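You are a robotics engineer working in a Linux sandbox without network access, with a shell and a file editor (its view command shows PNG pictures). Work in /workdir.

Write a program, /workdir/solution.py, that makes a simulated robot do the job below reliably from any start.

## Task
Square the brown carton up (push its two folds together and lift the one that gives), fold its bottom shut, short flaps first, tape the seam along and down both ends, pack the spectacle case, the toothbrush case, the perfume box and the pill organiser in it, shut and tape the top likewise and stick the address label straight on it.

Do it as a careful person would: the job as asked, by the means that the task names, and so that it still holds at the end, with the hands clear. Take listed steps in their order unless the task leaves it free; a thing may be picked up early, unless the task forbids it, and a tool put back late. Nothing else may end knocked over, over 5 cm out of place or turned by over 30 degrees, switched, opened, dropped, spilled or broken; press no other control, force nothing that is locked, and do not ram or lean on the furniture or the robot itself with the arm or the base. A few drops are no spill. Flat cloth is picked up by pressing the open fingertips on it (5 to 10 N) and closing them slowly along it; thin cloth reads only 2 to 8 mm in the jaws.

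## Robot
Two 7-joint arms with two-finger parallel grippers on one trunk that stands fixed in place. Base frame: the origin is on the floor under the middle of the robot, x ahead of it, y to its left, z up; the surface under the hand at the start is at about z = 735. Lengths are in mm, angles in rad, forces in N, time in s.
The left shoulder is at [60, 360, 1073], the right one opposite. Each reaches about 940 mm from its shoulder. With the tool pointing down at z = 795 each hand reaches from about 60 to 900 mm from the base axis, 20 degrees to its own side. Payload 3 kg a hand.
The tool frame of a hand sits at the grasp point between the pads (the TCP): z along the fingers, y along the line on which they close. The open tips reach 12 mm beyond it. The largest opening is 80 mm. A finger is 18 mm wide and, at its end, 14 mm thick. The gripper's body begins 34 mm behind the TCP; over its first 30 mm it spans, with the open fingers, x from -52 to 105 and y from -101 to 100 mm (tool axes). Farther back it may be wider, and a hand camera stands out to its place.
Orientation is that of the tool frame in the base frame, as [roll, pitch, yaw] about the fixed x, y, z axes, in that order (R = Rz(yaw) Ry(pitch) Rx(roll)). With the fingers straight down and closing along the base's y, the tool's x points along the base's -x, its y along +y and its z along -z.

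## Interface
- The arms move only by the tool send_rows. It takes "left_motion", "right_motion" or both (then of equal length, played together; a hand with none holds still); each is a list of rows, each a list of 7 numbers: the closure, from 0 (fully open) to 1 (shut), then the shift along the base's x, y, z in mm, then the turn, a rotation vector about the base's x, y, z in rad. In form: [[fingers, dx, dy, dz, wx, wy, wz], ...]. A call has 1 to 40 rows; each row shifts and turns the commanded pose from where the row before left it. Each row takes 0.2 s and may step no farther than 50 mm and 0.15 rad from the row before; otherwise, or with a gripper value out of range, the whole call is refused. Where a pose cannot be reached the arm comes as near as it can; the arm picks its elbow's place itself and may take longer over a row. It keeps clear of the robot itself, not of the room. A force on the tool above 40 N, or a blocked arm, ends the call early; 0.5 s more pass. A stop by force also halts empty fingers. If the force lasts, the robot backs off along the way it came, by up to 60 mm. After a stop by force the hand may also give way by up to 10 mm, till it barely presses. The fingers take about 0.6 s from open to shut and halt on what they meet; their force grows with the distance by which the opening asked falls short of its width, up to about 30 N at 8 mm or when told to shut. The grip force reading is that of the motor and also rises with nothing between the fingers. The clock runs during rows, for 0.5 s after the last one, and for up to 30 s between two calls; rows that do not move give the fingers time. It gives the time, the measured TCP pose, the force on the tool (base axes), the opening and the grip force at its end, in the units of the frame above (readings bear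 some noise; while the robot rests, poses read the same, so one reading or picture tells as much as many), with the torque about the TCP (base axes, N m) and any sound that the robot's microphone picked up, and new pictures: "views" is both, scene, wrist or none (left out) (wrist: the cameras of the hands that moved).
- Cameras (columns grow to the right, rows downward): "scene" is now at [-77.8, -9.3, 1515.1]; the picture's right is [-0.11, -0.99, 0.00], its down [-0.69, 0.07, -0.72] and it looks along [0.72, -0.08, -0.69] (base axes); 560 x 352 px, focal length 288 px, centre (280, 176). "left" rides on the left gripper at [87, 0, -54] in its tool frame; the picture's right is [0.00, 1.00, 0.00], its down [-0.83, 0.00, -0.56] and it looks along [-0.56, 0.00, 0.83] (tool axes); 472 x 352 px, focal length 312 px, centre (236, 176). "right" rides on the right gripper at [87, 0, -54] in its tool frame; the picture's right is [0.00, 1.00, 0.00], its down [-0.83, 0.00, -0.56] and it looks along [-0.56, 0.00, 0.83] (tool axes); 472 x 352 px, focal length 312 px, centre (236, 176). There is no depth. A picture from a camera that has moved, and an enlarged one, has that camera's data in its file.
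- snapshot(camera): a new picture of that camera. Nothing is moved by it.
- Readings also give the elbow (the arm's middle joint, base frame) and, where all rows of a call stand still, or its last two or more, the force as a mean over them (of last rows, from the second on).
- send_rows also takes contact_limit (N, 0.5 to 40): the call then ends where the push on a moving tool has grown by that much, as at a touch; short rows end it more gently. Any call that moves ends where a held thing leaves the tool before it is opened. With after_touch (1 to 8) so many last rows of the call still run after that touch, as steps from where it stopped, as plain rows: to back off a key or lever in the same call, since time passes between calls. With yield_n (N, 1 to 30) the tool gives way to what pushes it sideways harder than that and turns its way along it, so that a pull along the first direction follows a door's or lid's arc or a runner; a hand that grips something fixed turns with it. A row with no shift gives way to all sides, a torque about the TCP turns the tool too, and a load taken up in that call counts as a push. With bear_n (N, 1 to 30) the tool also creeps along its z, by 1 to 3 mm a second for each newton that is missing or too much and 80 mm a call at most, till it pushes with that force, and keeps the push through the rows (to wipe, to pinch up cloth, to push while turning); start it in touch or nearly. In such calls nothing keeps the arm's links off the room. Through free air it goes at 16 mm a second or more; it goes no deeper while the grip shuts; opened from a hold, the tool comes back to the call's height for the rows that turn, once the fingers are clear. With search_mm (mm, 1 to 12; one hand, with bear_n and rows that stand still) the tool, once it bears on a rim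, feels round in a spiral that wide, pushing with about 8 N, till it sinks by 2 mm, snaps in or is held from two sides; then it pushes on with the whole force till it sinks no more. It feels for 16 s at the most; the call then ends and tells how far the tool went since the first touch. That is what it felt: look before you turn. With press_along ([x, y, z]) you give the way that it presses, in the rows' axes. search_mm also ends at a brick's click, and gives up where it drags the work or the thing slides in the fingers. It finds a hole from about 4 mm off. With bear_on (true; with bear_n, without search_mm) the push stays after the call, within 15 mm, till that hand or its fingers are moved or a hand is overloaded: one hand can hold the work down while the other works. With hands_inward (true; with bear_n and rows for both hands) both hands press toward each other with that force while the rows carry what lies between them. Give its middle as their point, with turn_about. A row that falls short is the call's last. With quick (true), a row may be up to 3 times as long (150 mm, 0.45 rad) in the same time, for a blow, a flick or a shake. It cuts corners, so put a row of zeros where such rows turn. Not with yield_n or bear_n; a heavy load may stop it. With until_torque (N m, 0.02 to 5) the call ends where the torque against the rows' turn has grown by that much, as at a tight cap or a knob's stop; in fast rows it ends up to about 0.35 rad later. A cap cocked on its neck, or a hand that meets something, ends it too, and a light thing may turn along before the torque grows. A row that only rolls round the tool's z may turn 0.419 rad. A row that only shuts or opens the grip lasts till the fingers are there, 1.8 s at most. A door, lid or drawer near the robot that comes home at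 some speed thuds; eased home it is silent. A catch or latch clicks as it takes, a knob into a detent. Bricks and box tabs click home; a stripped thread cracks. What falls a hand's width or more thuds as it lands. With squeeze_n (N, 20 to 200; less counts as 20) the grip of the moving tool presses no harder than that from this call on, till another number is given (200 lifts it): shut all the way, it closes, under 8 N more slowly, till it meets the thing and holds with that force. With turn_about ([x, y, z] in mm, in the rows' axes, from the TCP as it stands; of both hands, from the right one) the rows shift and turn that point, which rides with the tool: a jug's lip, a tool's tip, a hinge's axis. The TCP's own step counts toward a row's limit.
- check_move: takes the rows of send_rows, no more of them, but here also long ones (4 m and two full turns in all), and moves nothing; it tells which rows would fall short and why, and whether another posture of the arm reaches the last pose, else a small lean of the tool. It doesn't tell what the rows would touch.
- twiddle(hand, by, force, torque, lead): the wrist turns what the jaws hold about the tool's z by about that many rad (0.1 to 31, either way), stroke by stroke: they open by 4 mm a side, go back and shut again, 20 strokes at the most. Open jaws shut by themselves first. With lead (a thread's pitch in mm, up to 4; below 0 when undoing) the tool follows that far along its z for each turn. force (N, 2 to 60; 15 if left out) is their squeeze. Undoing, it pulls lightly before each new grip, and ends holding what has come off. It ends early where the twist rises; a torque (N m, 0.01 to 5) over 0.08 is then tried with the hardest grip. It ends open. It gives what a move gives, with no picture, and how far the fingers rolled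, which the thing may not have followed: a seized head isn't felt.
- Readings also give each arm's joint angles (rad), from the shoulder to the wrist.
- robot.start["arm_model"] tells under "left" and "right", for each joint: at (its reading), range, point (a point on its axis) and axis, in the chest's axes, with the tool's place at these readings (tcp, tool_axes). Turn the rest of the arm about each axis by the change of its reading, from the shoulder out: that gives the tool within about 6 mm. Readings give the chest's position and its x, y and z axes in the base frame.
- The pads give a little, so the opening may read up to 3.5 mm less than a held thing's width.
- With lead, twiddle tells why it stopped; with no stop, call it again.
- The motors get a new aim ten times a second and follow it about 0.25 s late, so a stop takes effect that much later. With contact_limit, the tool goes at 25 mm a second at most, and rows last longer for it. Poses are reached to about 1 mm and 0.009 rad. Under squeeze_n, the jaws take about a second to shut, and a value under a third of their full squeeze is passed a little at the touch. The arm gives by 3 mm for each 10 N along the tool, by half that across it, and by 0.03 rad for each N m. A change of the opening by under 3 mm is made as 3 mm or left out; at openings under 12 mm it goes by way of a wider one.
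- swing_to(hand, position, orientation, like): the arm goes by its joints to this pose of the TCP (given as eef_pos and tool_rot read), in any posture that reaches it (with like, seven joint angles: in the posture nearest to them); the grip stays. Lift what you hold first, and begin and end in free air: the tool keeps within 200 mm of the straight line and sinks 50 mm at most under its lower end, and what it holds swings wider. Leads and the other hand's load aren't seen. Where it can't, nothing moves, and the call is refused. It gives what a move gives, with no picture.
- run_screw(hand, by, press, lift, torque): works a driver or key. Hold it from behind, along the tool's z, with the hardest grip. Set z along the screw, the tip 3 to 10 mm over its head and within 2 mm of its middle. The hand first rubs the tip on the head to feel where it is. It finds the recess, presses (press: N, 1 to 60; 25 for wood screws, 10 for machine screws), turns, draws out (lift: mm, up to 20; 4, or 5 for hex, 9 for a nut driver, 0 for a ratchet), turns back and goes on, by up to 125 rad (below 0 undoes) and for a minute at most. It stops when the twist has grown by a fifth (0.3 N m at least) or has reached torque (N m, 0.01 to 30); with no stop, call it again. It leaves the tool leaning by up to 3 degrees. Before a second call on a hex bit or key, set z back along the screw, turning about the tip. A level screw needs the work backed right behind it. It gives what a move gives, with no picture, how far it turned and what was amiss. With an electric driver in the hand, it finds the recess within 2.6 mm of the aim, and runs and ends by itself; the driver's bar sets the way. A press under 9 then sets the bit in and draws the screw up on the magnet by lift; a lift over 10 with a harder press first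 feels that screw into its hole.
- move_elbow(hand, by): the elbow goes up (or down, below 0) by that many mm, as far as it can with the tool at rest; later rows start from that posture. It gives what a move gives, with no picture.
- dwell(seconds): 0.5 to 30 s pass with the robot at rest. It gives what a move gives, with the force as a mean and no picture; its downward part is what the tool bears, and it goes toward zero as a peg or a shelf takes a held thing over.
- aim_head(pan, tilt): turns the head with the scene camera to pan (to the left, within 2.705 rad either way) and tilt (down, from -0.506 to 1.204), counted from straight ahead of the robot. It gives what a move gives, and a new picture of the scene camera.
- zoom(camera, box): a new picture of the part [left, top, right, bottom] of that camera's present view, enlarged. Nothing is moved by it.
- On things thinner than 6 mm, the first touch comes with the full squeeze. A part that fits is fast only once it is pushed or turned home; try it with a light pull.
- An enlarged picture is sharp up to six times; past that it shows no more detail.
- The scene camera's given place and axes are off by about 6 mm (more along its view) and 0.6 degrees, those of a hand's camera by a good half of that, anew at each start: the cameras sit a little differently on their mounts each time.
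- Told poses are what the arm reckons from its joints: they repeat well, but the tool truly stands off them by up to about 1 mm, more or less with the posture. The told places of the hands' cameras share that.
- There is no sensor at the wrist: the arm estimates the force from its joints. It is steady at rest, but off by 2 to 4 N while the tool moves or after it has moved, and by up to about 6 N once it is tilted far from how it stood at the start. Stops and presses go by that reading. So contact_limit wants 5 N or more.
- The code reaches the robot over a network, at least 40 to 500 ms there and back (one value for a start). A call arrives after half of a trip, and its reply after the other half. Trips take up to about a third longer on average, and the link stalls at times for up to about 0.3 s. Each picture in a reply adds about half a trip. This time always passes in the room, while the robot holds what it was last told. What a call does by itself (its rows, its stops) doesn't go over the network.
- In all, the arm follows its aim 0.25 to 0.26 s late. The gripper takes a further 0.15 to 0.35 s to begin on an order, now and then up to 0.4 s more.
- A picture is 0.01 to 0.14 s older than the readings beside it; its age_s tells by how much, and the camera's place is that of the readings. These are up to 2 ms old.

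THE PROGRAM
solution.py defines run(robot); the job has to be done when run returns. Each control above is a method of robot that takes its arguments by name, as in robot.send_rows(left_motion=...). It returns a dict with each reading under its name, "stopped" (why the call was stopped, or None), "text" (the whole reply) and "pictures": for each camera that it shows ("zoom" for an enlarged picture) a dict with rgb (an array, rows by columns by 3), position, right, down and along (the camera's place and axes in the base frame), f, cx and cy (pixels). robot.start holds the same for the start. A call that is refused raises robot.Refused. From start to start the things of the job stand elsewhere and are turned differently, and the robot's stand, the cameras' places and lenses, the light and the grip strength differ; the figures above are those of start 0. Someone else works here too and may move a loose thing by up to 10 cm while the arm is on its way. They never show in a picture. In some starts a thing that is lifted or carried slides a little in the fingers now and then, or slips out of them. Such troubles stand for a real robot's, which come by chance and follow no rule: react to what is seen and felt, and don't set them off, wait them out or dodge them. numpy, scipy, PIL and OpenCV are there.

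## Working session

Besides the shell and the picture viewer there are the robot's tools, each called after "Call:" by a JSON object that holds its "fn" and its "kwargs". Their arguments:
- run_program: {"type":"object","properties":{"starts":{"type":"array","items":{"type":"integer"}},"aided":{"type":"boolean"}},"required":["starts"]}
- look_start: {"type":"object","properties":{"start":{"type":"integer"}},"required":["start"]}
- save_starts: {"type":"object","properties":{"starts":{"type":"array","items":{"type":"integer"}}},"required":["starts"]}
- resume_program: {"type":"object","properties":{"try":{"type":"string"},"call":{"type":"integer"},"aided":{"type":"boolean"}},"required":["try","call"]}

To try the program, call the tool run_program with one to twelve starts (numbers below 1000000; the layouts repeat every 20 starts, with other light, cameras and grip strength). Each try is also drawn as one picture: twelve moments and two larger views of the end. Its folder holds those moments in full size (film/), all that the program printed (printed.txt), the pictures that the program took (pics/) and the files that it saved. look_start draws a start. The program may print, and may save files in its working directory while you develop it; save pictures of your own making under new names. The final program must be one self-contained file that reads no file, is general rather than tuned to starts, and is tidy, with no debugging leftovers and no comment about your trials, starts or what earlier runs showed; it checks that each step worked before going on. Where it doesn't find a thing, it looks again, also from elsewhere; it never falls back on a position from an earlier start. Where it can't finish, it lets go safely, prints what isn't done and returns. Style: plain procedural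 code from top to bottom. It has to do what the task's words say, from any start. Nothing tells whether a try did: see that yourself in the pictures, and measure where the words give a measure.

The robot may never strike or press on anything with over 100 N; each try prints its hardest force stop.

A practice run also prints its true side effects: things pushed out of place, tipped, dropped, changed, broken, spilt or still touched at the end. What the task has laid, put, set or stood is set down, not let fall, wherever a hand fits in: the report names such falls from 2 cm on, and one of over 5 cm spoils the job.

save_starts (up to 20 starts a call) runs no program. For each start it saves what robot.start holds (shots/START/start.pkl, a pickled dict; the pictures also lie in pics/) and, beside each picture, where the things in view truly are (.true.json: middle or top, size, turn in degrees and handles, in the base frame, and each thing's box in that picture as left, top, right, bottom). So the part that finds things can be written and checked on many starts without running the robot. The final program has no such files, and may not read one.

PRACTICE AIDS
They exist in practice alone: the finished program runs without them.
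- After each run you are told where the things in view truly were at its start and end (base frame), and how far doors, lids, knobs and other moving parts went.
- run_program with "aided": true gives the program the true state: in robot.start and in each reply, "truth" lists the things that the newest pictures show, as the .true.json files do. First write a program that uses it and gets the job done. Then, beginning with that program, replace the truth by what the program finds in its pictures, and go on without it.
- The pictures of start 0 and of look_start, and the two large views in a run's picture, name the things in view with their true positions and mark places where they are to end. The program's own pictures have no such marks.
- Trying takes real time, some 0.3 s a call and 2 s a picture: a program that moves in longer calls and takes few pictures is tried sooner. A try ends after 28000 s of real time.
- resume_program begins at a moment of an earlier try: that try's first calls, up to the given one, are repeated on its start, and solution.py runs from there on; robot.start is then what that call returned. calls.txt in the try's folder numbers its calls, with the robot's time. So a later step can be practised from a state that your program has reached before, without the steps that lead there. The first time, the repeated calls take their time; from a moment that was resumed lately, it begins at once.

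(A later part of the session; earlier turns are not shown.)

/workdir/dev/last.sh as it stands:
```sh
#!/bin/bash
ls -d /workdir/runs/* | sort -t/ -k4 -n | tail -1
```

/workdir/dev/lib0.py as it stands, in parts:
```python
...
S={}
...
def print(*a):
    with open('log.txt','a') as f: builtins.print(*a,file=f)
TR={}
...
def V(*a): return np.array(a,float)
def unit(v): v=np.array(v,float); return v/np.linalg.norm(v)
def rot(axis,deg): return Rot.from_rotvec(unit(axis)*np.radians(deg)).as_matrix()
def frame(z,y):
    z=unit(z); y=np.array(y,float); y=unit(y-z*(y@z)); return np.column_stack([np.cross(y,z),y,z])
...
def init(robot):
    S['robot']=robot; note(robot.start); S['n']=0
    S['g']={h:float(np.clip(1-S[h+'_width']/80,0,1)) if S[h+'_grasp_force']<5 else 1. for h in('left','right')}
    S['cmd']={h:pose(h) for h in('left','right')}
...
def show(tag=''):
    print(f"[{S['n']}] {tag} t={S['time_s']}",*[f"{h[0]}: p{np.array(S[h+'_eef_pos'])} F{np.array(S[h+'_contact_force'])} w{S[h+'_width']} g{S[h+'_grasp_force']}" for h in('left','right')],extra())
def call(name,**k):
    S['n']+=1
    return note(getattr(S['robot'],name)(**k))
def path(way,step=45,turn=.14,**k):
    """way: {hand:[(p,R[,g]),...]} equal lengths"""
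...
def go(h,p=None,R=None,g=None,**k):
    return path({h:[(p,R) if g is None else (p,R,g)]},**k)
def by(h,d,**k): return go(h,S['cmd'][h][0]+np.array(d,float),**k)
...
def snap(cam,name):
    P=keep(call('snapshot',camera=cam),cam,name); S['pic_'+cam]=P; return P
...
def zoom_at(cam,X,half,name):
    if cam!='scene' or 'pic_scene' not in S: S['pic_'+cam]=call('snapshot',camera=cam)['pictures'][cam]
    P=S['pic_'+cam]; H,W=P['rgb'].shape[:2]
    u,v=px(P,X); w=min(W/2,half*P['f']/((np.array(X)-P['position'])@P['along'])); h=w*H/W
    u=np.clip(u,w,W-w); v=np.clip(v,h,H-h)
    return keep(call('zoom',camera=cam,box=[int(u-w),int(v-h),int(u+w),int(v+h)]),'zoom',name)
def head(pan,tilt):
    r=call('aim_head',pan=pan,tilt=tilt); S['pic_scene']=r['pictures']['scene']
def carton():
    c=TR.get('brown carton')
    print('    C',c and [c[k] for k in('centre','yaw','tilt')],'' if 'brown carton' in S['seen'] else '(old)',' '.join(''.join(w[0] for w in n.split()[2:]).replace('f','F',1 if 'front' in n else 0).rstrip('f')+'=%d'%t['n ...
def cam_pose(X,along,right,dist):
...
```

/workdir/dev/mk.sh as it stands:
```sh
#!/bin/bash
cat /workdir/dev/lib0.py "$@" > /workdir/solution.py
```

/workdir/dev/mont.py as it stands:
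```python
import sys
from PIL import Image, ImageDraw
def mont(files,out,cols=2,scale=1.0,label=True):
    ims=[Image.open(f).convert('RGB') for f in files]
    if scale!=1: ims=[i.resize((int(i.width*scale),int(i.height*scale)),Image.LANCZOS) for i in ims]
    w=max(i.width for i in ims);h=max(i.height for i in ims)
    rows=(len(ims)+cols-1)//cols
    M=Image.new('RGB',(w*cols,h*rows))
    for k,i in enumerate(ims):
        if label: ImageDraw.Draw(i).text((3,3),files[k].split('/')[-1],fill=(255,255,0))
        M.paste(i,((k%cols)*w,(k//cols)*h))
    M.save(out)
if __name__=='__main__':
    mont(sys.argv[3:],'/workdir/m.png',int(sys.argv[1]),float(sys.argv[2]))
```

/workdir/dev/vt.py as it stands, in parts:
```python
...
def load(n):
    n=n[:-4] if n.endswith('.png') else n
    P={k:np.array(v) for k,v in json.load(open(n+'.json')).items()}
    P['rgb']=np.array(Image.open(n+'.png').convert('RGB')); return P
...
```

View /workdir/m.png

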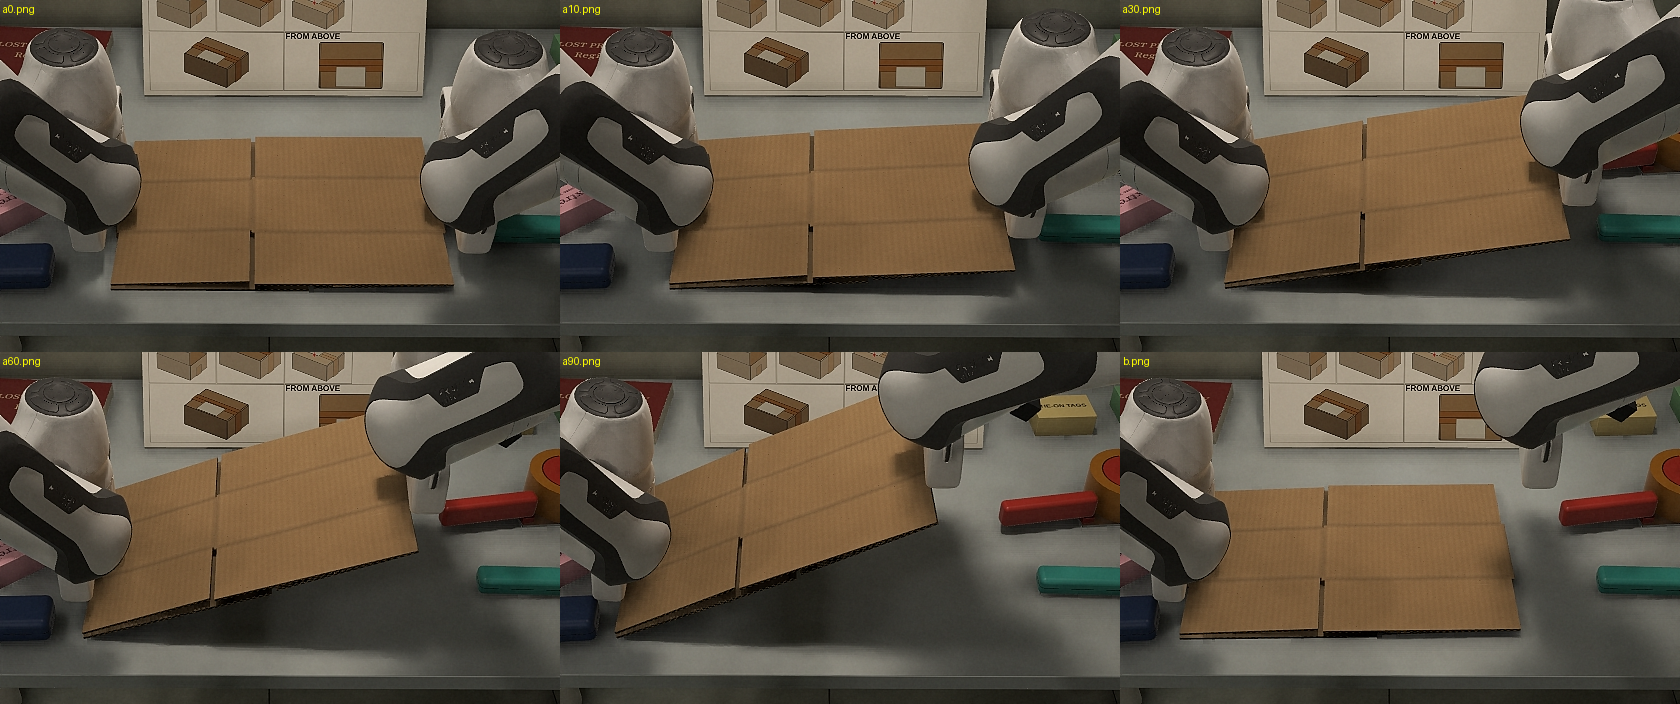

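```bash
cd /workdir; sed -i "s/'=%d'%t\['now'\]/'=%g'%t['now']/" dev/lib0.py; cat > dev/e4.py <<'E'
def st(tag):
    show(tag); carton()
def run(robot):
    init(robot)
    head(0,.72)
    # slide the carton toward the robot and to the left
    go('right',V(720,-30,800),D,1); by('right',[0,0,-50],contact_limit=6,step=3); by('right',[0,0,-2]); show()
    by('right',[-45,15,0],step=10,views='scene'); st('slid'); go('right',V(690,-100,900),D)
    snap('scene','x'); c=np.array(TR['brown carton']['centre']); carton()
    x=c[0]; yl=c[1]+120; yr=c[1]-290
    for lean,hl,hr,lift in [(0,1,1,'left'),(10,3.5,10,'right'),(10,3.5,10,'left')]:
        RL=rot([1,0,0],-lean)@frame([0,0,-1],[-1,0,0]); RR=rot([1,0,0],lean)@frame([0,0,-1],[1,0,0])
        if lean==0: RL=frame([0,0,-1],[1,0,0]); RR=frame([0,0,-1],[-1,0,0])
        path({'left':[(V(x,yl+22,850),RL,1)],'right':[(V(x,yr-22,850),RR,1)]})
        path({'left':[(V(x,yl+22,756),RL,1)],'right':[(V(x,yr-22,756),RR,1)]}); show()
        for h,hh in(('left',hl),('right',hr)):
            by(h,[0,0,-15],contact_limit=6,step=1); show('touch'); by(h,[0,0,hh])
        o=12*np.sin(np.radians(lean))
        zl=S['cmd']['left'][0][2]; zr=S['cmd']['right'][0][2]
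        path({'left':[(V(x,yl+9+o,zl),RL)],'right':[(V(x,yr-9-o,zr),RR)]},step=3,views='scene'); st('near')
        path({'left':[(V(x,yl+3+o,zl),RL)],'right':[(V(x,yr-3-o,zr),RR)]},step=2,views='scene'); st('push')
        for k in range(3):
            by(lift,[0,0,8],step=3,views='scene'); st('lift '+lift)
        for k in range(2):
            path({'left':[(S['cmd']['left'][0]+V(0,-2.5,0),RL)],'right':[(S['cmd']['right'][0]+V(0,2.5,0),RR)]},views='scene'); st('push')
        zoom_at('scene',[700,-30,780],350,f'a{lean}{lift}')
        if TR['brown carton left wall']['now']>5: break
        by(lift,[0,0,-24],step=5)
        path({'left':[(V(x,yl+22,756),RL,1)],'right':[(V(x,yr-22,756),RR,1)]},step=5)
        path({'left':[(V(x,yl+22,850),RL,1)],'right':[(V(x,yr-22,850),RR,1)]},views='scene'); st('off')
        c=np.array(TR['brown carton']['centre']); x=c[0]; yl=c[1]+120; yr=c[1]-290
E
dev/mk.sh dev/e4.py
```

```text
(no output)
```

Call:
{"fn": "run_program", "kwargs": {"starts": [16], "aided": true}}

```text
start 16: the program ran to its end; ended at 32 s after 21 calls; force stops 0; side effects: lp carton is still touched; lp carton right is still touched; lp carton back is still touched; lp carton left is still touched; picture: runs/008_start16/film.png
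truly, at the start (base frame, mm): brown carton middle [737.0, 53.0, 737.0], turned -90.0 degrees; spectacle case middle [622.0, 313.0, 752.0], turned -88.0 degrees; brown carton inside top [692.0, 53.0, 823.0], turned -90.0 degrees; toothbrush case middle [692.0, -372.0, 748.0], turned -92.0 degrees; perfume box middle [729.0, 304.0, 753.0], turned 129.0 degrees; pill organiser middle [603.0, -428.0, 746.0], turned 126.0 degrees; address label middle [837.0, 313.0, 810.0], turned -90.0 degrees; brown carton back bottom flap middle [643.0, -117.0, 747.0], turned to 0.0 degrees (shut 90.0, open 0.0); brown carton back wall middle [737.0, -117.0, 747.0], turned to 178.0 degrees (shut 90.0, open 0.0); brown carton back top flap middle [831.0, -117.0, 747.0], turned to 0.0 degrees (shut 90.0, open 0.0); brown carton left bottom flap middle [647.0, 88.0, 744.0], turned to 0.0 degrees (shut 90.0, open 0.0); brown carton front bottom flap middle [643.0, 53.0, 737.0], turned to 0.0 degrees (shut 90.0, open 0.0); red tape gun middle [846.0, -396.0, 764.0], turned -80.0 degrees; brown carton left wall middle [737.0, 88.0, 744.0], turned to 2.0 degrees (shut 90.0, open 0.0); label feeder middle [863.0, 313.0, 772.0], turned -90.0 degrees
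truly, at the end (base frame, mm): brown carton middle [708.0, 65.0, 749.0], turned -93.0 degrees; spectacle case middle [622.0, 313.0, 752.0], turned -88.0 degrees; brown carton inside top [663.0, 58.0, 835.0], turned -93.0 degrees; toothbrush case middle [692.0, -372.0, 748.0], turned -92.0 degrees; perfume box middle [729.0, 304.0, 753.0], turned 129.0 degrees; pill organiser middle [603.0, -428.0, 746.0], turned 126.0 degrees; address label middle [837.0, 313.0, 810.0], turned -90.0 degrees; brown carton left wall middle [709.0, 99.0, 767.0], turned to 7.4 degrees (shut 90.0, open 0.0); brown carton right wall middle [697.0, -140.0, 739.0], turned to 7.4 degrees (shut 90.0, open 0.0); brown carton right top flap middle [787.0, -145.0, 740.0], turned to 0.2 degrees (shut 90.0, open 0.0); brown carton left bottom flap middle [620.0, 104.0, 767.0], turned to 0.0 degrees (shut 90.0, open 0.0); brown carton back wall middle [699.0, -106.0, 758.0], turned to 172.6 degrees (shut 90.0, open 0.0); brown carton left top flap middle [799.0, 94.0, 767.0], turned to 0.0 degrees (shut 90.0, open 0.0); brown carton right bottom flap middle [607.0, -135.0, 739.0], turned to -0.0 degrees (shut 90.0, open 0.0); brown carton back top flap middle [792.0, -110.0, 758.0], turned to 0.0 degrees (shut 90.0, open 0.0); brown carton front bottom flap middle [614.0, 69.0, 749.0], turned to 0.0 degrees (shut 90.0, open 0.0)
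truly, parts that move: brown carton back bottom flap turns from 90 (shut) to 0 (open) degrees: 0 at the start, 0 to 0 on the way, 0 at the end; brown carton back wall turns from 90 (shut) to 0 (open) degrees: 178 at the start, 172.6 to 178 on the way, 172.6 at the end; brown carton back top flap turns from 90 (shut) to 0 (open) degrees: 0 at the start, 0 to 0 on the way, 0 at the end; brown carton left bottom flap turns from 90 (shut) to 0 (open) degrees: 0 at the start, 0 to 0 on the way, 0 at the end; brown carton front bottom flap turns from 90 (shut) to 0 (open) degrees: 0 at the start, 0 to 0 on the way, 0 at the end; brown carton left wall turns from 90 (shut) to 0 (open) degrees: 2 at the start, 2 to 7.4 on the way, 7.4 at the end; brown carton front top flap turns from 90 (shut) to 0 (open) degrees: 0 at the start, 0 to 0 on the way, 0 at the end; brown carton left top flap turns from 90 (shut) to 0 (open) degrees: 0 at the start, 0 to 0 on the way, 0 at the end
```

```bash
cd /workdir; cd $(dev/last.sh); cat log.txt | sed 's/ w0.0 g1.\..//g; s/ [bFlr][bt]=-\?0\b//g'
```

```text
[4]  t=8.0 l: p[ 555.   282.  1069.2] F[-0.5  0.9  1.6] w80.0 g0.1 r: p[719.9 -29.7 760.3] F[-2.  -0.9  6. ] 
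[5] slid t=9.5 l: p[ 555.1  281.9 1069.1] F[-0.5  0.7  1.2] w80.0 g0.1 r: p[675.5 -15.3 760.3] F[ 3.1 -2.4  4.7] 
    C [[707.0, 64.0, 737.0], -93.0, 0]  bw=178 lw=2
    C [[706.0, 64.0, 737.0], -93.0, 0]  bw=178 lw=2
[9]  t=17.0 l: p[706.1 206.5 755.8] F[-0.9 -0.3  0.3] r: p[ 704.6 -247.7  755.1] F[ 0.6  0.  -0.4] 
[10] touch t=19.6 l: p[706.  206.5 748.1] F[-2.1 -0.6  1. ] r: p[ 704.7 -247.6  755.2] F[ 0.6  0.2 -0.5] stopped in row 10 (left hand): TOUCH
[12] touch t=23.1 l: p[706.  206.4 748.9] F[-2.2 -0.6  0.2] r: p[ 705.  -247.7  746.8] F[0.  0.  2.8] stopped in row 11 (right hand): TOUCH
[14] near t=25.5 l: p[705.8 192.9 748.8] F[-1.6  1.3  0.2] r: p[ 705.9 -235.8  747.9] F[ 0.6 -3.   0.2] 
    C [[706.0, 64.0, 737.0], -93.0, 0]  bw=178 lw=2
[15] push t=26.7 l: p[706.4 192.4 749. ] F[-2.2 11.4  1. ] r: p[ 706.4 -235.3  747.9] F[  1.6 -11.8   0.6] 
    C [[707.0, 64.0, 737.0], -93.0, 0]  bw=178 lw=2
[16] lift left t=27.9 l: p[705.9 192.6 755.9] F[-0.7  9.6 -2.4] r: p[ 706.2 -235.   747.2] F[ 1.1 -9.9 -0.2] 
    C [[707.0, 64.0, 741.0], -93.0, 1]  bw=178 lw=2
[17] lift left t=29.1 l: p[706.2 192.2 763.8] F[-0.3 11.4 -2.1] r: p[ 706.2 -235.3  747.1] F[  1.4 -10.9  -0.7] 
    C [[707.0, 64.0, 747.0], -93.0, 2]  bw=178 lw=2
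[18] lift left t=30.4 l: p[706.2 192.3 771.8] F[-0.1 11.4 -2.3] r: p[ 706.1 -235.2  747.1] F[  0.5 -10.5  -0.7] 
    C [[707.0, 64.0, 753.0], -93.0, 3]  bw=178 lw=2
[19] push t=31.2 l: p[706.3 192.4 772. ] F[-0.6 15.  -1.7] r: p[ 706.4 -235.   747.1] F[  0.7 -14.1  -1.1] 
    C [[707.0, 64.0, 753.0], -93.0, 3]  bw=178 lw=2
[20] push t=32.0 l: p[706.8 192.2 772.4] F[-0.1 18.7 -0.7] r: p[ 707.6 -234.4  747.2] F[ -0.8 -19.   -1.1] 
    C [[708.0, 65.0, 749.0], -93.0, 6]  bw=172.6 lw=7.4
```

```bash
cd /workdir; python3 - <<'E'
import json
for s in range(20):
    T={}
    for c in ['scene','left','right']:
        for t in json.load(open(f'shots/{s}/pics/000_{c}.true.json'))['things']: T[t['name']]=t
    print(s,T.get('brown carton left wall',{}).get('now'),end='; ')
E
cat > dev/e5.py <<'E'
def st(tag):
    show(tag); carton()
def run(robot):
    init(robot)
    head(0,.72)
    go('right',V(720,-30,800),D,1); by('right',[0,0,-50],contact_limit=6,step=3); by('right',[0,0,-2])
    by('right',[-45,15,0],step=10); go('right',V(690,-100,900),D)
    snap('scene','x'); c=np.array(TR['brown carton']['centre']); carton()
    x=c[0]; yl=c[1]+120; yr=c[1]-290
    lean=8
    RL=rot([1,0,0],-lean)@frame([0,0,-1],[1,0,0]); RR=rot([1,0,0],lean)@frame([0,0,-1],[-1,0,0])
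    path({'left':[(V(x,yl+22,850),RL,1)],'right':[(V(x,yr-22,850),RR,1)]})
    path({'left':[(V(x,yl+22,756),RL,1)],'right':[(V(x,yr-22,756),RR,1)]}); show()
    for h,hh in(('left',1),('right',7)):
        by(h,[0,0,-15],contact_limit=6,step=1); show('touch'); by(h,[0,0,hh])
    o=9+12*np.sin(np.radians(lean))
    zl=S['cmd']['left'][0][2]; zr=S['cmd']['right'][0][2]
    def two(dl,hl,dr,hr,tag,**k):
        path({'left':[(V(x,yl+o-dl,zl+hl),RL)],'right':[(V(x,yr-o+dr,zr+hr),RR)]},step=4,views='scene',**k); st(tag)
    two(0,0,0,0,'near'); two(3,0,3,0,'push'); two(3,12,3,12,'lift')
    for d in(5,7,9,11,13):
        two(d,12,d,12,'push')
        if TR['brown carton left wall']['now']>5: break
    else: return
    # right fold on its arc
    for th in[10,15,20,30,40,50]:
        t=np.radians(th)
        two(d*max(0,1-th/30)+2,max(0,12-th),d*max(0,1-th/30)+2+170*(1-np.cos(t)),170*np.sin(t)-6-th/10,th)
    zoom_at('scene',[700,-30,780],350,'a50')
    by('left',[0,45,0],views='scene'); st('left off')
    for th in[60,70,80,90,100]:
        t=np.radians(th)
        two(-43,0,4+170*(1-np.cos(t)),170*np.sin(t)-6-th/10,th)
    zoom_at('scene',[700,-30,780],350,'a100')
    by('right',[0,-80,0],step=5,views='scene'); st('rel')
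    for k in range(3):
        call('dwell',seconds=3); snap('scene','x'); carton()
    zoom_at('scene',[737,-30,800],350,'b')
E
dev/mk.sh dev/e5.py; cat > dev/lg.sh <<'E'
#!/bin/bash
cd $(/workdir/dev/last.sh); cat log.txt | sed 's/ w0.0 g1.\..//g; s/ [bFlr][bt]=-\?0\b\( \|$\)/ /g; s/ [bFlr][bt]=-\?0\b\( \|$\)/ /g; s/  */ /g'; grep -A12 Traceback printed.txt | tail -6
E
chmod +x dev/lg.sh
```

```text
0 2.0; 1 2.0; 2 2.0; 3 2.0; 4 2.0; 5 2.0; 6 2.0; 7 2.0; 8 2.0; 9 2.0; 10 2.0; 11 2.0; 12 2.0; 13 2.0; 14 2.0; 15 None; 16 2.0; 17 2.0; 18 2.0; 19 2.0; 
```

Call:
{"fn": "run_program", "kwargs": {"starts": [16], "aided": true}}

```text
start 16: the program ran to its end; ended at 67 s after 40 calls; force stops 0; side effects: none; picture: runs/009_start16/film.png
truly, at the start (base frame, mm): brown carton middle [737.0, 53.0, 737.0], turned -90.0 degrees; spectacle case middle [622.0, 313.0, 752.0], turned -88.0 degrees; brown carton inside top [692.0, 53.0, 823.0], turned -90.0 degrees; toothbrush case middle [692.0, -372.0, 748.0], turned -92.0 degrees; perfume box middle [729.0, 304.0, 753.0], turned 129.0 degrees; pill organiser middle [603.0, -428.0, 746.0], turned 126.0 degrees; address label middle [837.0, 313.0, 810.0], turned -90.0 degrees; brown carton back bottom flap middle [643.0, -117.0, 747.0], turned to 0.0 degrees (shut 90.0, open 0.0); brown carton back wall middle [737.0, -117.0, 747.0], turned to 178.0 degrees (shut 90.0, open 0.0); brown carton back top flap middle [831.0, -117.0, 747.0], turned to 0.0 degrees (shut 90.0, open 0.0); brown carton left bottom flap middle [647.0, 88.0, 744.0], turned to 0.0 degrees (shut 90.0, open 0.0); brown carton front bottom flap middle [643.0, 53.0, 737.0], turned to 0.0 degrees (shut 90.0, open 0.0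); red tape gun middle [846.0, -396.0, 764.0], turned -80.0 degrees; brown carton left wall middle [737.0, 88.0, 744.0], turned to 2.0 degrees (shut 90.0, open 0.0); label feeder middle [863.0, 313.0, 772.0], turned -90.0 degrees
truly, at the end (base frame, mm): brown carton middle [710.0, 97.0, 737.0], turned -91.0 degrees; spectacle case middle [622.0, 313.0, 752.0], turned -88.0 degrees; brown carton inside top [665.0, 97.0, 823.0], turned -91.0 degrees; toothbrush case middle [692.0, -372.0, 748.0], turned -92.0 degrees; perfume box middle [729.0, 304.0, 753.0], turned 129.0 degrees; pill organiser middle [603.0, -428.0, 746.0], turned 126.0 degrees; address label middle [837.0, 313.0, 810.0], turned -90.0 degrees; brown carton left wall middle [710.0, 132.0, 751.0], turned to 7.2 degrees (shut 90.0, open 0.0); brown carton left bottom flap middle [620.0, 133.0, 751.0], turned to -0.0 degrees (shut 90.0, open 0.0); brown carton left top flap middle [800.0, 132.0, 751.0], turned to -0.0 degrees (shut 90.0, open 0.0); brown carton back wall middle [709.0, -72.0, 762.0], turned to 172.8 degrees (shut 90.0, open 0.0); brown carton front bottom flap middle [616.0, 97.0, 737.0], turned to -0.0 degrees (shut 90.0, open 0.0); brown carton back bottom flap middle [615.0, -71.0, 762.0], turned to 0.0 degrees (shut 90.0, open 0.0); brown carton front top flap middle [804.0, 96.0, 737.0], turned to -0.0 degrees (shut 90.0, open 0.0); brown carton back top flap middle [802.0, -73.0, 762.0], turned to 0.0 degrees (shut 90.0, open 0.0); brown carton right bottom flap middle [618.0, -107.0, 747.0], turned to -0.0 degrees (shut 90.0, open 0.0)
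truly, parts that move: brown carton back bottom flap turns from 90 (shut) to 0 (open) degrees: 0 at the start, 0 to 0 on the way, 0 at the end; brown carton back wall turns from 90 (shut) to 0 (open) degrees: 178 at the start, 131.2 to 178 on the way, 172.8 at the end; brown carton back top flap turns from 90 (shut) to 0 (open) degrees: 0 at the start, 0 to 0 on the way, 0 at the end; brown carton left bottom flap turns from 90 (shut) to 0 (open) degrees: 0 at the start, 0 to 0 on the way, -0 at the end; brown carton front bottom flap turns from 90 (shut) to 0 (open) degrees: 0 at the start, 0 to 0 on the way, -0 at the end; brown carton left wall turns from 90 (shut) to 0 (open) degrees: 2 at the start, 2 to 48.8 on the way, 7.2 at the end; brown carton front top flap turns from 90 (shut) to 0 (open) degrees: 0 at the start, 0 to 0 on the way, -0 at the end; brown carton left top flap turns from 90 (shut) to 0 (open) degrees: 0 at the start, 0 to 0 on the way, -0 at the end
```

```bash
cd /workdir; dev/lg.sh
```

```text
 C [[703.0, 64.0, 737.0], -94.0, 0] bw=178 lt=0 lw=2
[9] t=15.3 l: p[702.4 206.5 756. ] F[-0.4 0.9 0.1] r: p[ 703.4 -248.2 756.4] F[-0.4 -1. 2.2] 
[10] touch t=17.9 l: p[702.6 206.8 749. ] F[-0.9 0.9 0.5] r: p[ 703. -248.3 755.9] F[-0.1 -1. 2. ] stopped in row 10 (left hand): TOUCH
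[12] touch t=21.8 l: p[702.7 206.9 750.2] F[-1.3 0.8 0. ] r: p[ 703.1 -248.7 748.4] F[-1.1 1.3 0.4] stopped in row 12 (right hand): TOUCH
[14] near t=23.9 l: p[703.1 194.9 750. ] F[-1.1 3.2 0.4] r: p[ 703.4 -236.8 755.5] F[-0.5 -2.8 -0.4] 
 C [[703.0, 65.0, 737.0], -94.0, 0] bw=178 lt=0 lw=2
[15] push t=24.8 l: p[703. 193.9 750.2] F[-0.9 5.6 0.4] r: p[ 703.4 -235.5 755.1] F[-0.9 -6.2 -0.4] 
 C [[711.0, 65.0, 737.0], -90.0, 0] bw=178 lt=0 lw=2 
[16] lift t=26.0 l: p[703.1 194.4 761.4] F[-0.6 4.3 -0.6] r: p[ 703. -235.2 766.1] F[ 0.1 -6.4 -1.5] 
 C [[711.0, 65.0, 748.0], -90.0, 1] bw=178 lt=0 lw=2 
[17] push t=26.8 l: p[703.5 194.1 761.3] F[-0.3 8.6 -0.3] r: p[ 702.8 -235.2 766.5] F[ 0.7 -9. -1.2] 
 C [[711.0, 65.0, 748.0], -90.0, 1] bw=178 lt=0 lw=2
[18] push t=27.6 l: p[703.9 193.9 761.4] F[-0.5 10.6 -0.4] r: p[ 702.9 -234.4 766.6] F[ 0.7 -10.8 -0.5] 
 C [[712.0, 65.0, 743.0], -90.0, 2] bw=172.1 lt=0 lw=7.9 
[19] 10 t=28.8 l: p[703.4 194.1 751.1] F[-0.7 11.1 0.7] r: p[ 703.2 -232.8 777.5] F[ 0.2 -10.4 -0.9] 
 C [[712.0, 65.0, 737.0], -90.0, 0] bw=170.2 lt=0 lw=9.8 
[20] 15 t=30.3 l: p[703.2 194.2 750. ] F[-1.2 9.3 1.2] r: p[ 702.9 -230.1 791.9] F[ -0.1 -10.9 -0.1] 
 C [[712.0, 64.0, 737.0], -90.0, 0] bw=165.4 lt=0 lw=14.6 
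[21] 20 t=31.7 l: p[703.1 194.6 750. ] F[-1.6 7.9 1.3] r: p[ 703.1 -225.5 805.8] F[ 0. -9. -0.6] 
 C [[711.0, 65.0, 737.0], -90.0, 0] bw=160.5 lt=0 lw=19.5 
[22] 30 t=33.7 l: p[702.8 195. 749.7] F[-1.2 5.7 1.3] r: p[ 703.5 -214.3 831.1] F[ 0.3 -8.2 1. ] 
 C [[711.0, 65.0, 737.0], -90.0, 0] bw=151.2 lt=0 lw=28.8 
[23] 40 t=35.9 l: p[702.8 195.4 749.5] F[-0.8 6.5 0.5] r: p[ 703.7 -197.4 855.8] F[-1.6 -9.2 3.6] 
 C [[711.0, 65.0, 737.0], -90.0, 0] bw=141.1 lt=0 lw=39 
[24] 50 t=38.1 l: p[702.9 196. 749.4] F[-1.1 7.1 0.5] r: p[ 704.4 -177.2 876.8] F[-0.8 -8. 6. ] 
 C [[711.0, 65.0, 737.0], -90.0, 0] bw=131.2 lw=48.8 rw=48.8
[26] left off t=40.0 l: p[702.7 236.1 749.8] F[-0.9 0.3 -1.3] r: p[ 703.1 -173.5 874.1] F[ 1.2 -0.4 2.1] 
 C [[710.0, 97.0, 737.0], -91.0, 0] bw=172.8 lt=-0 lw=7.2 rw=7.2
[27] 60 t=42.9 l: p[702.8 237.6 749.7] F[-0.8 -0.1 -1.1] r: p[ 702.6 -147.3 889.9] F[ 0.9 -1.7 -0.5] 
 C [[710.0, 97.0, 737.0], -91.0, 0] bw=172.8 lt=-0 lw=7.2 rw=7.2
[28] 70 t=45.1 l: p[702.8 237.4 749.8] F[-0.8 -0.1 -1.2] r: p[ 702.5 -120. 901. ] F[-0.5 -1.5 -0.3] 
 C [[710.0, 97.0, 737.0], -91.0, 0] bw=172.8 lt=-0 lw=7.2 rw=7.2
[29] 80 t=47.4 l: p[702.8 237.5 749.8] F[-0.6 0. -0.9] r: p[702.8 -91.7 907.5] F[ 0.3 -1.6 0.1] 
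 C [[710.0, 97.0, 737.0], -91.0, 0] bw=172.8 lt=-0 lw=7.2 rw=7.2
[30] 90 t=49.6 l: p[702.8 237.5 749.8] F[-0.5 0. -1. ] r: p[702.5 -61.4 908.9] F[-0.1 -1.9 -0.2] 
 C [[710.0, 97.0, 737.0], -91.0, 0] bw=172.8 lt=-0 lw=7.2 rw=7.2
[31] 100 t=51.9 l: p[702.8 237.4 749.8] F[-0.7 -0.1 -1.1] r: p[703.2 -31.8 906. ] F[ 1.1 -2.5 -0.2] 
 C [[710.0, 97.0, 737.0], -91.0, 0] bw=172.8 lt=-0 lw=7.2 rw=7.2
[33] rel t=55.9 l: p[702.8 237.5 749.8] F[-0.6 -0.1 -1. ] r: p[ 702.7 -112.4 906.3] F[0.2 1.6 1.8] 
 C [[710.0, 97.0, 737.0], -91.0, 0] bw=172.8 lt=-0 lw=7.2 
 C [[710.0, 97.0, 737.0], -91.0, 0] bw=172.8 lt=-0 lw=7.2 
 C [[710.0, 97.0, 737.0], -91.0, 0] bw=172.8 lt=-0 lw=7.2 
 C [[710.0, 97.0, 737.0], -91.0, 0] bw=172.8 lt=-0 lw=7.2 
```

```bash
cd /workdir; cat > dev/e6.py <<'E'
def st(tag):
    show(tag); carton()
def run(robot):
    init(robot)
    head(0,.72)
    go('right',V(720,-30,800),D,1); by('right',[0,0,-50],contact_limit=6,step=3); by('right',[0,0,-2])
    by('right',[-45,15,0],step=10); go('right',V(690,-100,900),D)
    snap('scene','x'); c=np.array(TR['brown carton']['centre']); carton()
    x=c[0]; yl=c[1]+120; yr=c[1]-290; yd=c[1]-120
    def hands(A,C,ll,lr):
        RL=rot([1,0,0],-ll)@frame([0,0,-1],[1,0,0]); RR=rot([1,0,0],lr)@frame([0,0,-1],[-1,0,0])
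        return (A-RL@V(-9,0,12),RL,1),(C-RR@V(-9,0,12),RR,1)
    def two(A,C,ll=8,lr=8,tag=None,**k):
        l,r=hands(A,C,ll,lr); path({'left':[l],'right':[r]},views='scene' if tag else 'none',**k)
        if tag: st(tag)
    two(V(x,yl+12,830),V(x,yr-12,830)); two(V(x,yl+12,738),V(x,yr-12,744))
    two(V(x,yl-3,738),V(x,yr+3,744),step=3); two(V(x,yl-3,750),V(x,yr+3,756),tag='lift',step=3)
    for d in(5,7,9,11,13):
        two(V(x,yl-d,750),V(x,yr+d,756),tag='push')
        if TR['brown carton left wall']['now']>5: break
    else: return
    def dia(th,al,pre,ll=None,lr=None,tag=None):
        t,a=np.radians([th,al])
        A=V(x,yd+240*np.cos(a),738.5+240*np.sin(a)); C=V(x,yd-170*np.cos(t-a),738.5+170*np.sin(t-a))
        u=unit(C-A)
        two(A+u*pre,C-u*pre,ll or max(8,th-al-42),lr or max(8,al-42),tag,step=8)
    for th in(12,20,30,45,60,75,90):
        dia(th,th*.45,max(2,d*(1-th/45)),tag=f'th{th}')
    zoom_at('scene',[700,-30,830],350,'a90')
    for th in(100,110,120,130):
        dia(th,th*.45,2,tag=f'th{th}')
    zoom_at('scene',[700,-30,830],350,'a130')
    for th,al in((120,50),(110,42),(100,33),(95,25),(90,18),(85,10),(80,4)):
        dia(th,al,2,tag=f'th{th}')
    zoom_at('scene',[700,-30,830],350,'a80')
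    path({'left':[(S['cmd']['left'][0]+V(0,30,20),None)],'right':[(S['cmd']['right'][0]+V(0,-40,20),None)]},step=5,views='scene'); st('rel')
    for k in range(2):
        call('dwell',seconds=5); snap('scene','x'); carton()
    zoom_at('scene',[737,-30,800],350,'b')
E
dev/mk.sh dev/e6.py
```

```text
(no output)
```

Call:
{"fn": "run_program", "kwargs": {"starts": [16], "aided": true}}

```text
start 16: the program ran to its end; ended at 23 s after 16 calls; force stops 0; side effects: none; picture: runs/010_start16/film.png
truly, at the start (base frame, mm): brown carton middle [737.0, 53.0, 737.0], turned -90.0 degrees; spectacle case middle [622.0, 313.0, 752.0], turned -88.0 degrees; brown carton inside top [692.0, 53.0, 823.0], turned -90.0 degrees; toothbrush case middle [692.0, -372.0, 748.0], turned -92.0 degrees; perfume box middle [729.0, 304.0, 753.0], turned 129.0 degrees; pill organiser middle [603.0, -428.0, 746.0], turned 126.0 degrees; address label middle [837.0, 313.0, 810.0], turned -90.0 degrees; brown carton back bottom flap middle [643.0, -117.0, 747.0], turned to 0.0 degrees (shut 90.0, open 0.0); brown carton back wall middle [737.0, -117.0, 747.0], turned to 178.0 degrees (shut 90.0, open 0.0); brown carton back top flap middle [831.0, -117.0, 747.0], turned to 0.0 degrees (shut 90.0, open 0.0); brown carton left bottom flap middle [647.0, 88.0, 744.0], turned to 0.0 degrees (shut 90.0, open 0.0); brown carton front bottom flap middle [643.0, 53.0, 737.0], turned to 0.0 degrees (shut 90.0, open 0.0); red tape gun middle [846.0, -396.0, 764.0], turned -80.0 degrees; brown carton left wall middle [737.0, 88.0, 744.0], turned to 2.0 degrees (shut 90.0, open 0.0); label feeder middle [863.0, 313.0, 772.0], turned -90.0 degrees
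truly, at the end (base frame, mm): brown carton middle [695.0, 62.0, 737.0], turned -90.0 degrees; spectacle case middle [622.0, 313.0, 752.0], turned -88.0 degrees; brown carton inside top [650.0, 62.0, 823.0], turned -90.0 degrees; toothbrush case middle [692.0, -372.0, 748.0], turned -92.0 degrees; perfume box middle [729.0, 304.0, 753.0], turned 129.0 degrees; pill organiser middle [603.0, -428.0, 746.0], turned 126.0 degrees; address label middle [837.0, 313.0, 810.0], turned -90.0 degrees; brown carton right wall middle [695.0, -143.0, 740.0], turned to 2.0 degrees (shut 90.0, open 0.0); brown carton left wall middle [695.0, 97.0, 744.0], turned to 2.0 degrees (shut 90.0, open 0.0); brown carton right top flap middle [785.0, -143.0, 740.0], turned to -0.0 degrees (shut 90.0, open 0.0); brown carton left top flap middle [785.0, 97.0, 744.0], turned to 0.0 degrees (shut 90.0, open 0.0); brown carton back wall middle [695.0, -108.0, 747.0], turned to 178.0 degrees (shut 90.0, open 0.0); brown carton right bottom flap middle [605.0, -143.0, 740.0], turned to -0.0 degrees (shut 90.0, open 0.0); brown carton left bottom flap middle [605.0, 97.0, 744.0], turned to 0.0 degrees (shut 90.0, open 0.0); brown carton back top flap middle [789.0, -108.0, 747.0], turned to 0.0 degrees (shut 90.0, open 0.0); brown carton front top flap middle [788.0, 62.0, 737.0], turned to -0.0 degrees (shut 90.0, open 0.0)
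truly, parts that move: brown carton back bottom flap turns from 90 (shut) to 0 (open) degrees: 0 at the start, 0 to 0 on the way, 0 at the end; brown carton back wall turns from 90 (shut) to 0 (open) degrees: 178 at the start, 178 to 178 on the way, 178 at the end; brown carton back top flap turns from 90 (shut) to 0 (open) degrees: 0 at the start, 0 to 0 on the way, 0 at the end; brown carton left bottom flap turns from 90 (shut) to 0 (open) degrees: 0 at the start, 0 to 0 on the way, 0 at the end; brown carton front bottom flap turns from 90 (shut) to 0 (open) degrees: 0 at the start, 0 to 0 on the way, 0 at the end; brown carton left wall turns from 90 (shut) to 0 (open) degrees: 2 at the start, 2 to 2 on the way, 2 at the end; brown carton right bottom flap turns from 90 (shut) to 0 (open) degrees: -0 at the start, -0 to -0 on the way, -0 at the end; brown carton front top flap turns from 90 (shut) to 0 (open) degrees: 0 at the start, 0 to 0 on the way, -0 at the end
```

```bash
cd /workdir; dev/lg.sh; cd $(dev/last.sh); python3 ../../dev/mont.py 2 1 a90.png a130.png a80.png b.png
```

```text
 C [[705.0, 64.0, 737.0], -94.0, 0] bw=178 lt=0 lw=2
[11] lift t=18.4 l: p[705.3 191.9 761.6] F[-2.4 -0.6 -0.2] r: p[ 704.5 -233.8 767.1] F[-0.3 -0.4 -2.1] 
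 C [[695.0, 62.0, 737.0], -90.0, 0] bw=178 lt=0 lw=2 
[12] push t=19.2 l: p[704.6 189.3 760.8] F[-2.2 -0.2 0. ] r: p[ 704.4 -231.4 767.3] F[ 0.4 -0.1 -1.7] 
 C [[695.0, 62.0, 737.0], -90.0, 0] bw=178 lt=0 lw=2 
[13] push t=20.1 l: p[704.6 187.4 760.5] F[-2.2 0.5 -0.3] r: p[ 704.2 -229.7 767.3] F[ 0.1 -0.9 -1.9] 
 C [[695.0, 62.0, 737.0], -90.0, 0] bw=178 lt=0 lw=2 
[14] push t=20.9 l: p[704.6 185.4 761.7] F[-2. 0.5 -0.9] r: p[ 704.3 -227.8 767.2] F[-0.6 -0.9 -0.8] 
 C [[695.0, 62.0, 737.0], -90.0, 0] bw=178 lt=0 lw=2 
[15] push t=21.7 l: p[704.7 183.3 760.8] F[-1.9 0.4 -0.3] r: p[ 704.3 -225.6 766.9] F[ 0.2 -1.1 -0.3] 
 C [[695.0, 62.0, 737.0], -90.0, 0] bw=178 lt=0 lw=2 
[16] push t=22.5 l: p[704.5 181.1 760.9] F[-1.5 0.2 0. ] r: p[ 704.3 -223.5 767.1] F[-0.4 -1.3 -0.1] 
 C [[695.0, 62.0, 737.0], -90.0, 0] bw=178 lt=0 lw=2 Traceback (most recent call last):
  File "/workdir/runs/010_start16/../../dev/mont.py", line 14, in <module>
    mont(sys.argv[3:],'/workdir/m.png',int(sys.argv[1]),float(sys.argv[2]))
    ~~~~^^^^^^^^^^^^^^^^^^^^^^^^^^^^^^^^^^^^^^^^^^^^^^^^^^^^^^^^^^^^^^^^^^^
  File "/workdir/runs/010_start16/../../dev/mont.py", line 4, in mont
    ims=[Image.open(f).convert('RGB') for f in files]
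         ~~~~~~~~~~^^^
    fp = builtins.open(filename, "rb")
FileNotFoundError: [Errno 2] No such file or directory: 'a90.png'
```

View /workdir/m.png

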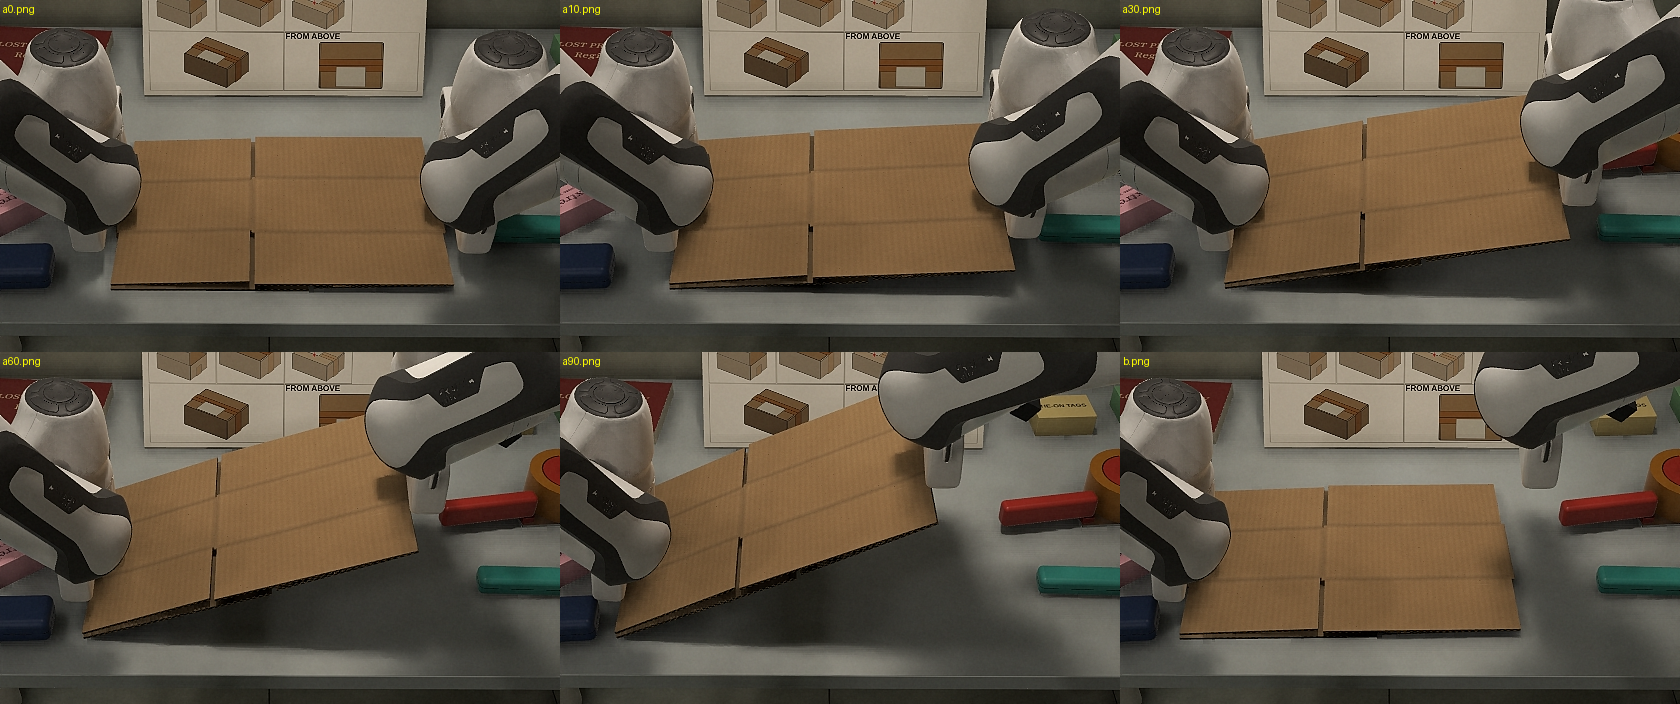

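```bash
cd /workdir; cat > dev/e6.py <<'E'
def st(tag):
    show(tag); carton()
def run(robot):
    init(robot)
    head(0,.72)
    c=np.array(TR['brown carton']['centre']); c[2]=0; carton()
    Z=rot([0,0,1],TR['brown carton']['yaw']+90)
    yl=120; yr=-290; yd=-120; x=0
    def hands(A,C,ll,lr):
        RL=Z@rot([1,0,0],-ll)@frame([0,0,-1],[1,0,0]); RR=Z@rot([1,0,0],lr)@frame([0,0,-1],[-1,0,0])
        return (c+Z@A-RL@V(-9,0,12),RL,1),(c+Z@C-RR@V(-9,0,12),RR,1)
    def two(A,C,ll=8,lr=8,tag=None,**k):
        l,r=hands(A,C,ll,lr); path({'left':[l],'right':[r]},views='scene' if tag else 'none',**k)
        if tag: st(tag)
    two(V(x,yl+12,830),V(x,yr-12,830)); two(V(x,yl+12,738),V(x,yr-12,742),tag='down')
    two(V(x,yl-3,738),V(x,yr+3,742),step=3,tag='push'); 
    zoom_at('right',c+Z@V(0,yr,742),30,'zr'); zoom_at('left',c+Z@V(0,yl,742),30,'zl')
    two(V(x,yl-3,750),V(x,yr+3,754),tag='lift',step=3)
    for d in(5,7,9,11,13):
        two(V(x,yl-d,750),V(x,yr+d,754),tag='push')
        if TR['brown carton left wall']['now']>5: break
    else: return
    def dia(th,al,pre,ll=None,lr=None,tag=None):
        t,a=np.radians([th,al])
        A=V(x,yd+240*np.cos(a),738+240*np.sin(a)); C=V(x,yd-170*np.cos(t-a),737+170*np.sin(t-a))
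        u=unit(C-A)
        two(A+u*pre,C-u*pre,ll or max(8,th-al-42),lr or max(8,al-42),tag,step=8)
    for th in(12,20,30,45,60,75,90):
        dia(th,th*.45,max(2,d*(1-th/45)),tag=f'th{th}')
    zoom_at('scene',[700,-30,830],350,'a90')
    for th in(100,110,120,130):
        dia(th,th*.45,2,tag=f'th{th}')
    zoom_at('scene',[700,-30,830],350,'a130')
    for th,al in((120,50),(110,42),(100,33),(95,25),(90,18),(85,10),(80,4)):
        dia(th,al,2,tag=f'th{th}')
    zoom_at('scene',[700,-30,830],350,'a80')
    path({'left':[(S['cmd']['left'][0]+V(0,30,20),None)],'right':[(S['cmd']['right'][0]+V(0,-40,20),None)]},step=5,views='scene'); st('rel')
    for k in range(2):
        call('dwell',seconds=5); snap('scene','x'); carton()
    zoom_at('scene',[737,-30,800],350,'b')
E
dev/mk.sh dev/e6.py; rm m.png
```

```text
(no output)
```

Call:
{"fn": "run_program", "kwargs": {"starts": [14], "aided": true}}

```text
start 14: the program ran to its end; ended at 55 s after 38 calls; force stops 0; side effects: lp label feed is still touched; picture: runs/011_start14/film.png
truly, at the start (base frame, mm): brown carton middle [713.0, -28.0, 737.0], turned -93.0 degrees; spectacle case middle [615.0, 276.0, 752.0], turned 95.0 degrees; brown carton inside top [668.0, -26.0, 823.0], turned -93.0 degrees; toothbrush case middle [673.0, -465.0, 748.0], turned -82.0 degrees; perfume box middle [703.0, 228.0, 753.0], turned -72.0 degrees; pill organiser middle [591.0, -396.0, 746.0], turned 77.0 degrees; address label middle [814.0, 200.0, 810.0], turned -93.0 degrees; brown carton back bottom flap middle [611.0, -193.0, 747.0], turned to 0.0 degrees (shut 90.0, open 0.0); brown carton back wall middle [705.0, -197.0, 747.0], turned to 178.0 degrees (shut 90.0, open 0.0); label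 feeder middle [840.0, 199.0, 772.0], turned -93.0 degrees; brown carton left bottom flap middle [625.0, 12.0, 744.0], turned to 0.0 degrees (shut 90.0, open 0.0); brown carton front bottom flap middle [619.0, -23.0, 737.0], turned to 0.0 degrees (shut 90.0, open 0.0); brown carton left wall middle [714.0, 7.0, 744.0], turned to 2.0 degrees (shut 90.0, open 0.0); brown carton back top flap middle [798.0, -202.0, 747.0], turned to 0.0 degrees (shut 90.0, open 0.0); brown carton left top flap middle [804.0, 3.0, 744.0], turned to 0.0 degrees (shut 90.0, open 0.0); brown carton front top flap middle [806.0, -32.0, 737.0], turned to 0.0 degrees (shut 90.0, open 0.0)
truly, at the end (base frame, mm): brown carton middle [714.0, -36.0, 737.0], turned -93.0 degrees; spectacle case middle [615.0, 276.0, 752.0], turned 95.0 degrees; toothbrush case middle [673.0, -465.0, 748.0], turned -82.0 degrees; perfume box middle [705.0, 238.0, 753.0], turned -73.0 degrees; pill organiser middle [591.0, -396.0, 746.0], turned 77.0 degrees; brown carton left wall middle [719.0, 56.0, 819.0], turned to 69.3 degrees (shut 90.0, open 0.0); brown carton left bottom flap middle [629.0, 60.0, 819.0], turned to 0.0 degrees (shut 90.0, open 0.0); brown carton left top flap middle [808.0, 51.0, 819.0], turned to 0.0 degrees (shut 90.0, open 0.0); brown carton right wall middle [706.0, -188.0, 818.0], turned to 69.3 degrees (shut 90.0, open 0.0); brown carton back wall middle [711.0, -96.0, 900.0], turned to 110.7 degrees (shut 90.0, open 0.0); brown carton right top flap middle [795.0, -192.0, 817.0], turned to -0.0 degrees (shut 90.0, open 0.0); brown carton right bottom flap middle [616.0, -183.0, 817.0], turned to -0.0 degrees (shut 90.0, open 0.0); label feeder middle [840.0, 211.0, 772.0], turned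 -98.0 degrees; brown carton back top flap middle [804.0, -101.0, 899.0], turned to 0.1 degrees (shut 90.0, open 0.0); brown carton back bottom flap middle [617.0, -91.0, 899.0], turned to 0.1 degrees (shut 90.0, open 0.0); brown carton front bottom flap middle [620.0, -31.0, 737.0], turned to -0.0 degrees (shut 90.0, open 0.0)
truly, parts that move: brown carton back bottom flap turns from 90 (shut) to 0 (open) degrees: 0 at the start, 0 to 0.1 on the way, 0.1 at the end; brown carton back wall turns from 90 (shut) to 0 (open) degrees: 178 at the start, 47.8 to 178 on the way, 110.7 at the end; brown carton left bottom flap turns from 90 (shut) to 0 (open) degrees: 0 at the start, 0 to 0 on the way, 0 at the end; brown carton front bottom flap turns from 90 (shut) to 0 (open) degrees: 0 at the start, 0 to 0 on the way, -0 at the end; brown carton left wall turns from 90 (shut) to 0 (open) degrees: 2 at the start, 2 to 132.2 on the way, 69.3 at the end; brown carton back top flap turns from 90 (shut) to 0 (open) degrees: 0 at the start, 0 to 0.1 on the way, 0.1 at the end; brown carton left top flap turns from 90 (shut) to 0 (open) degrees: 0 at the start, 0 to 0 on the way, 0 at the end; brown carton front top flap turns from 90 (shut) to 0 (open) degrees: 0 at the start, 0 to 0 on the way, -0 at the end
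```

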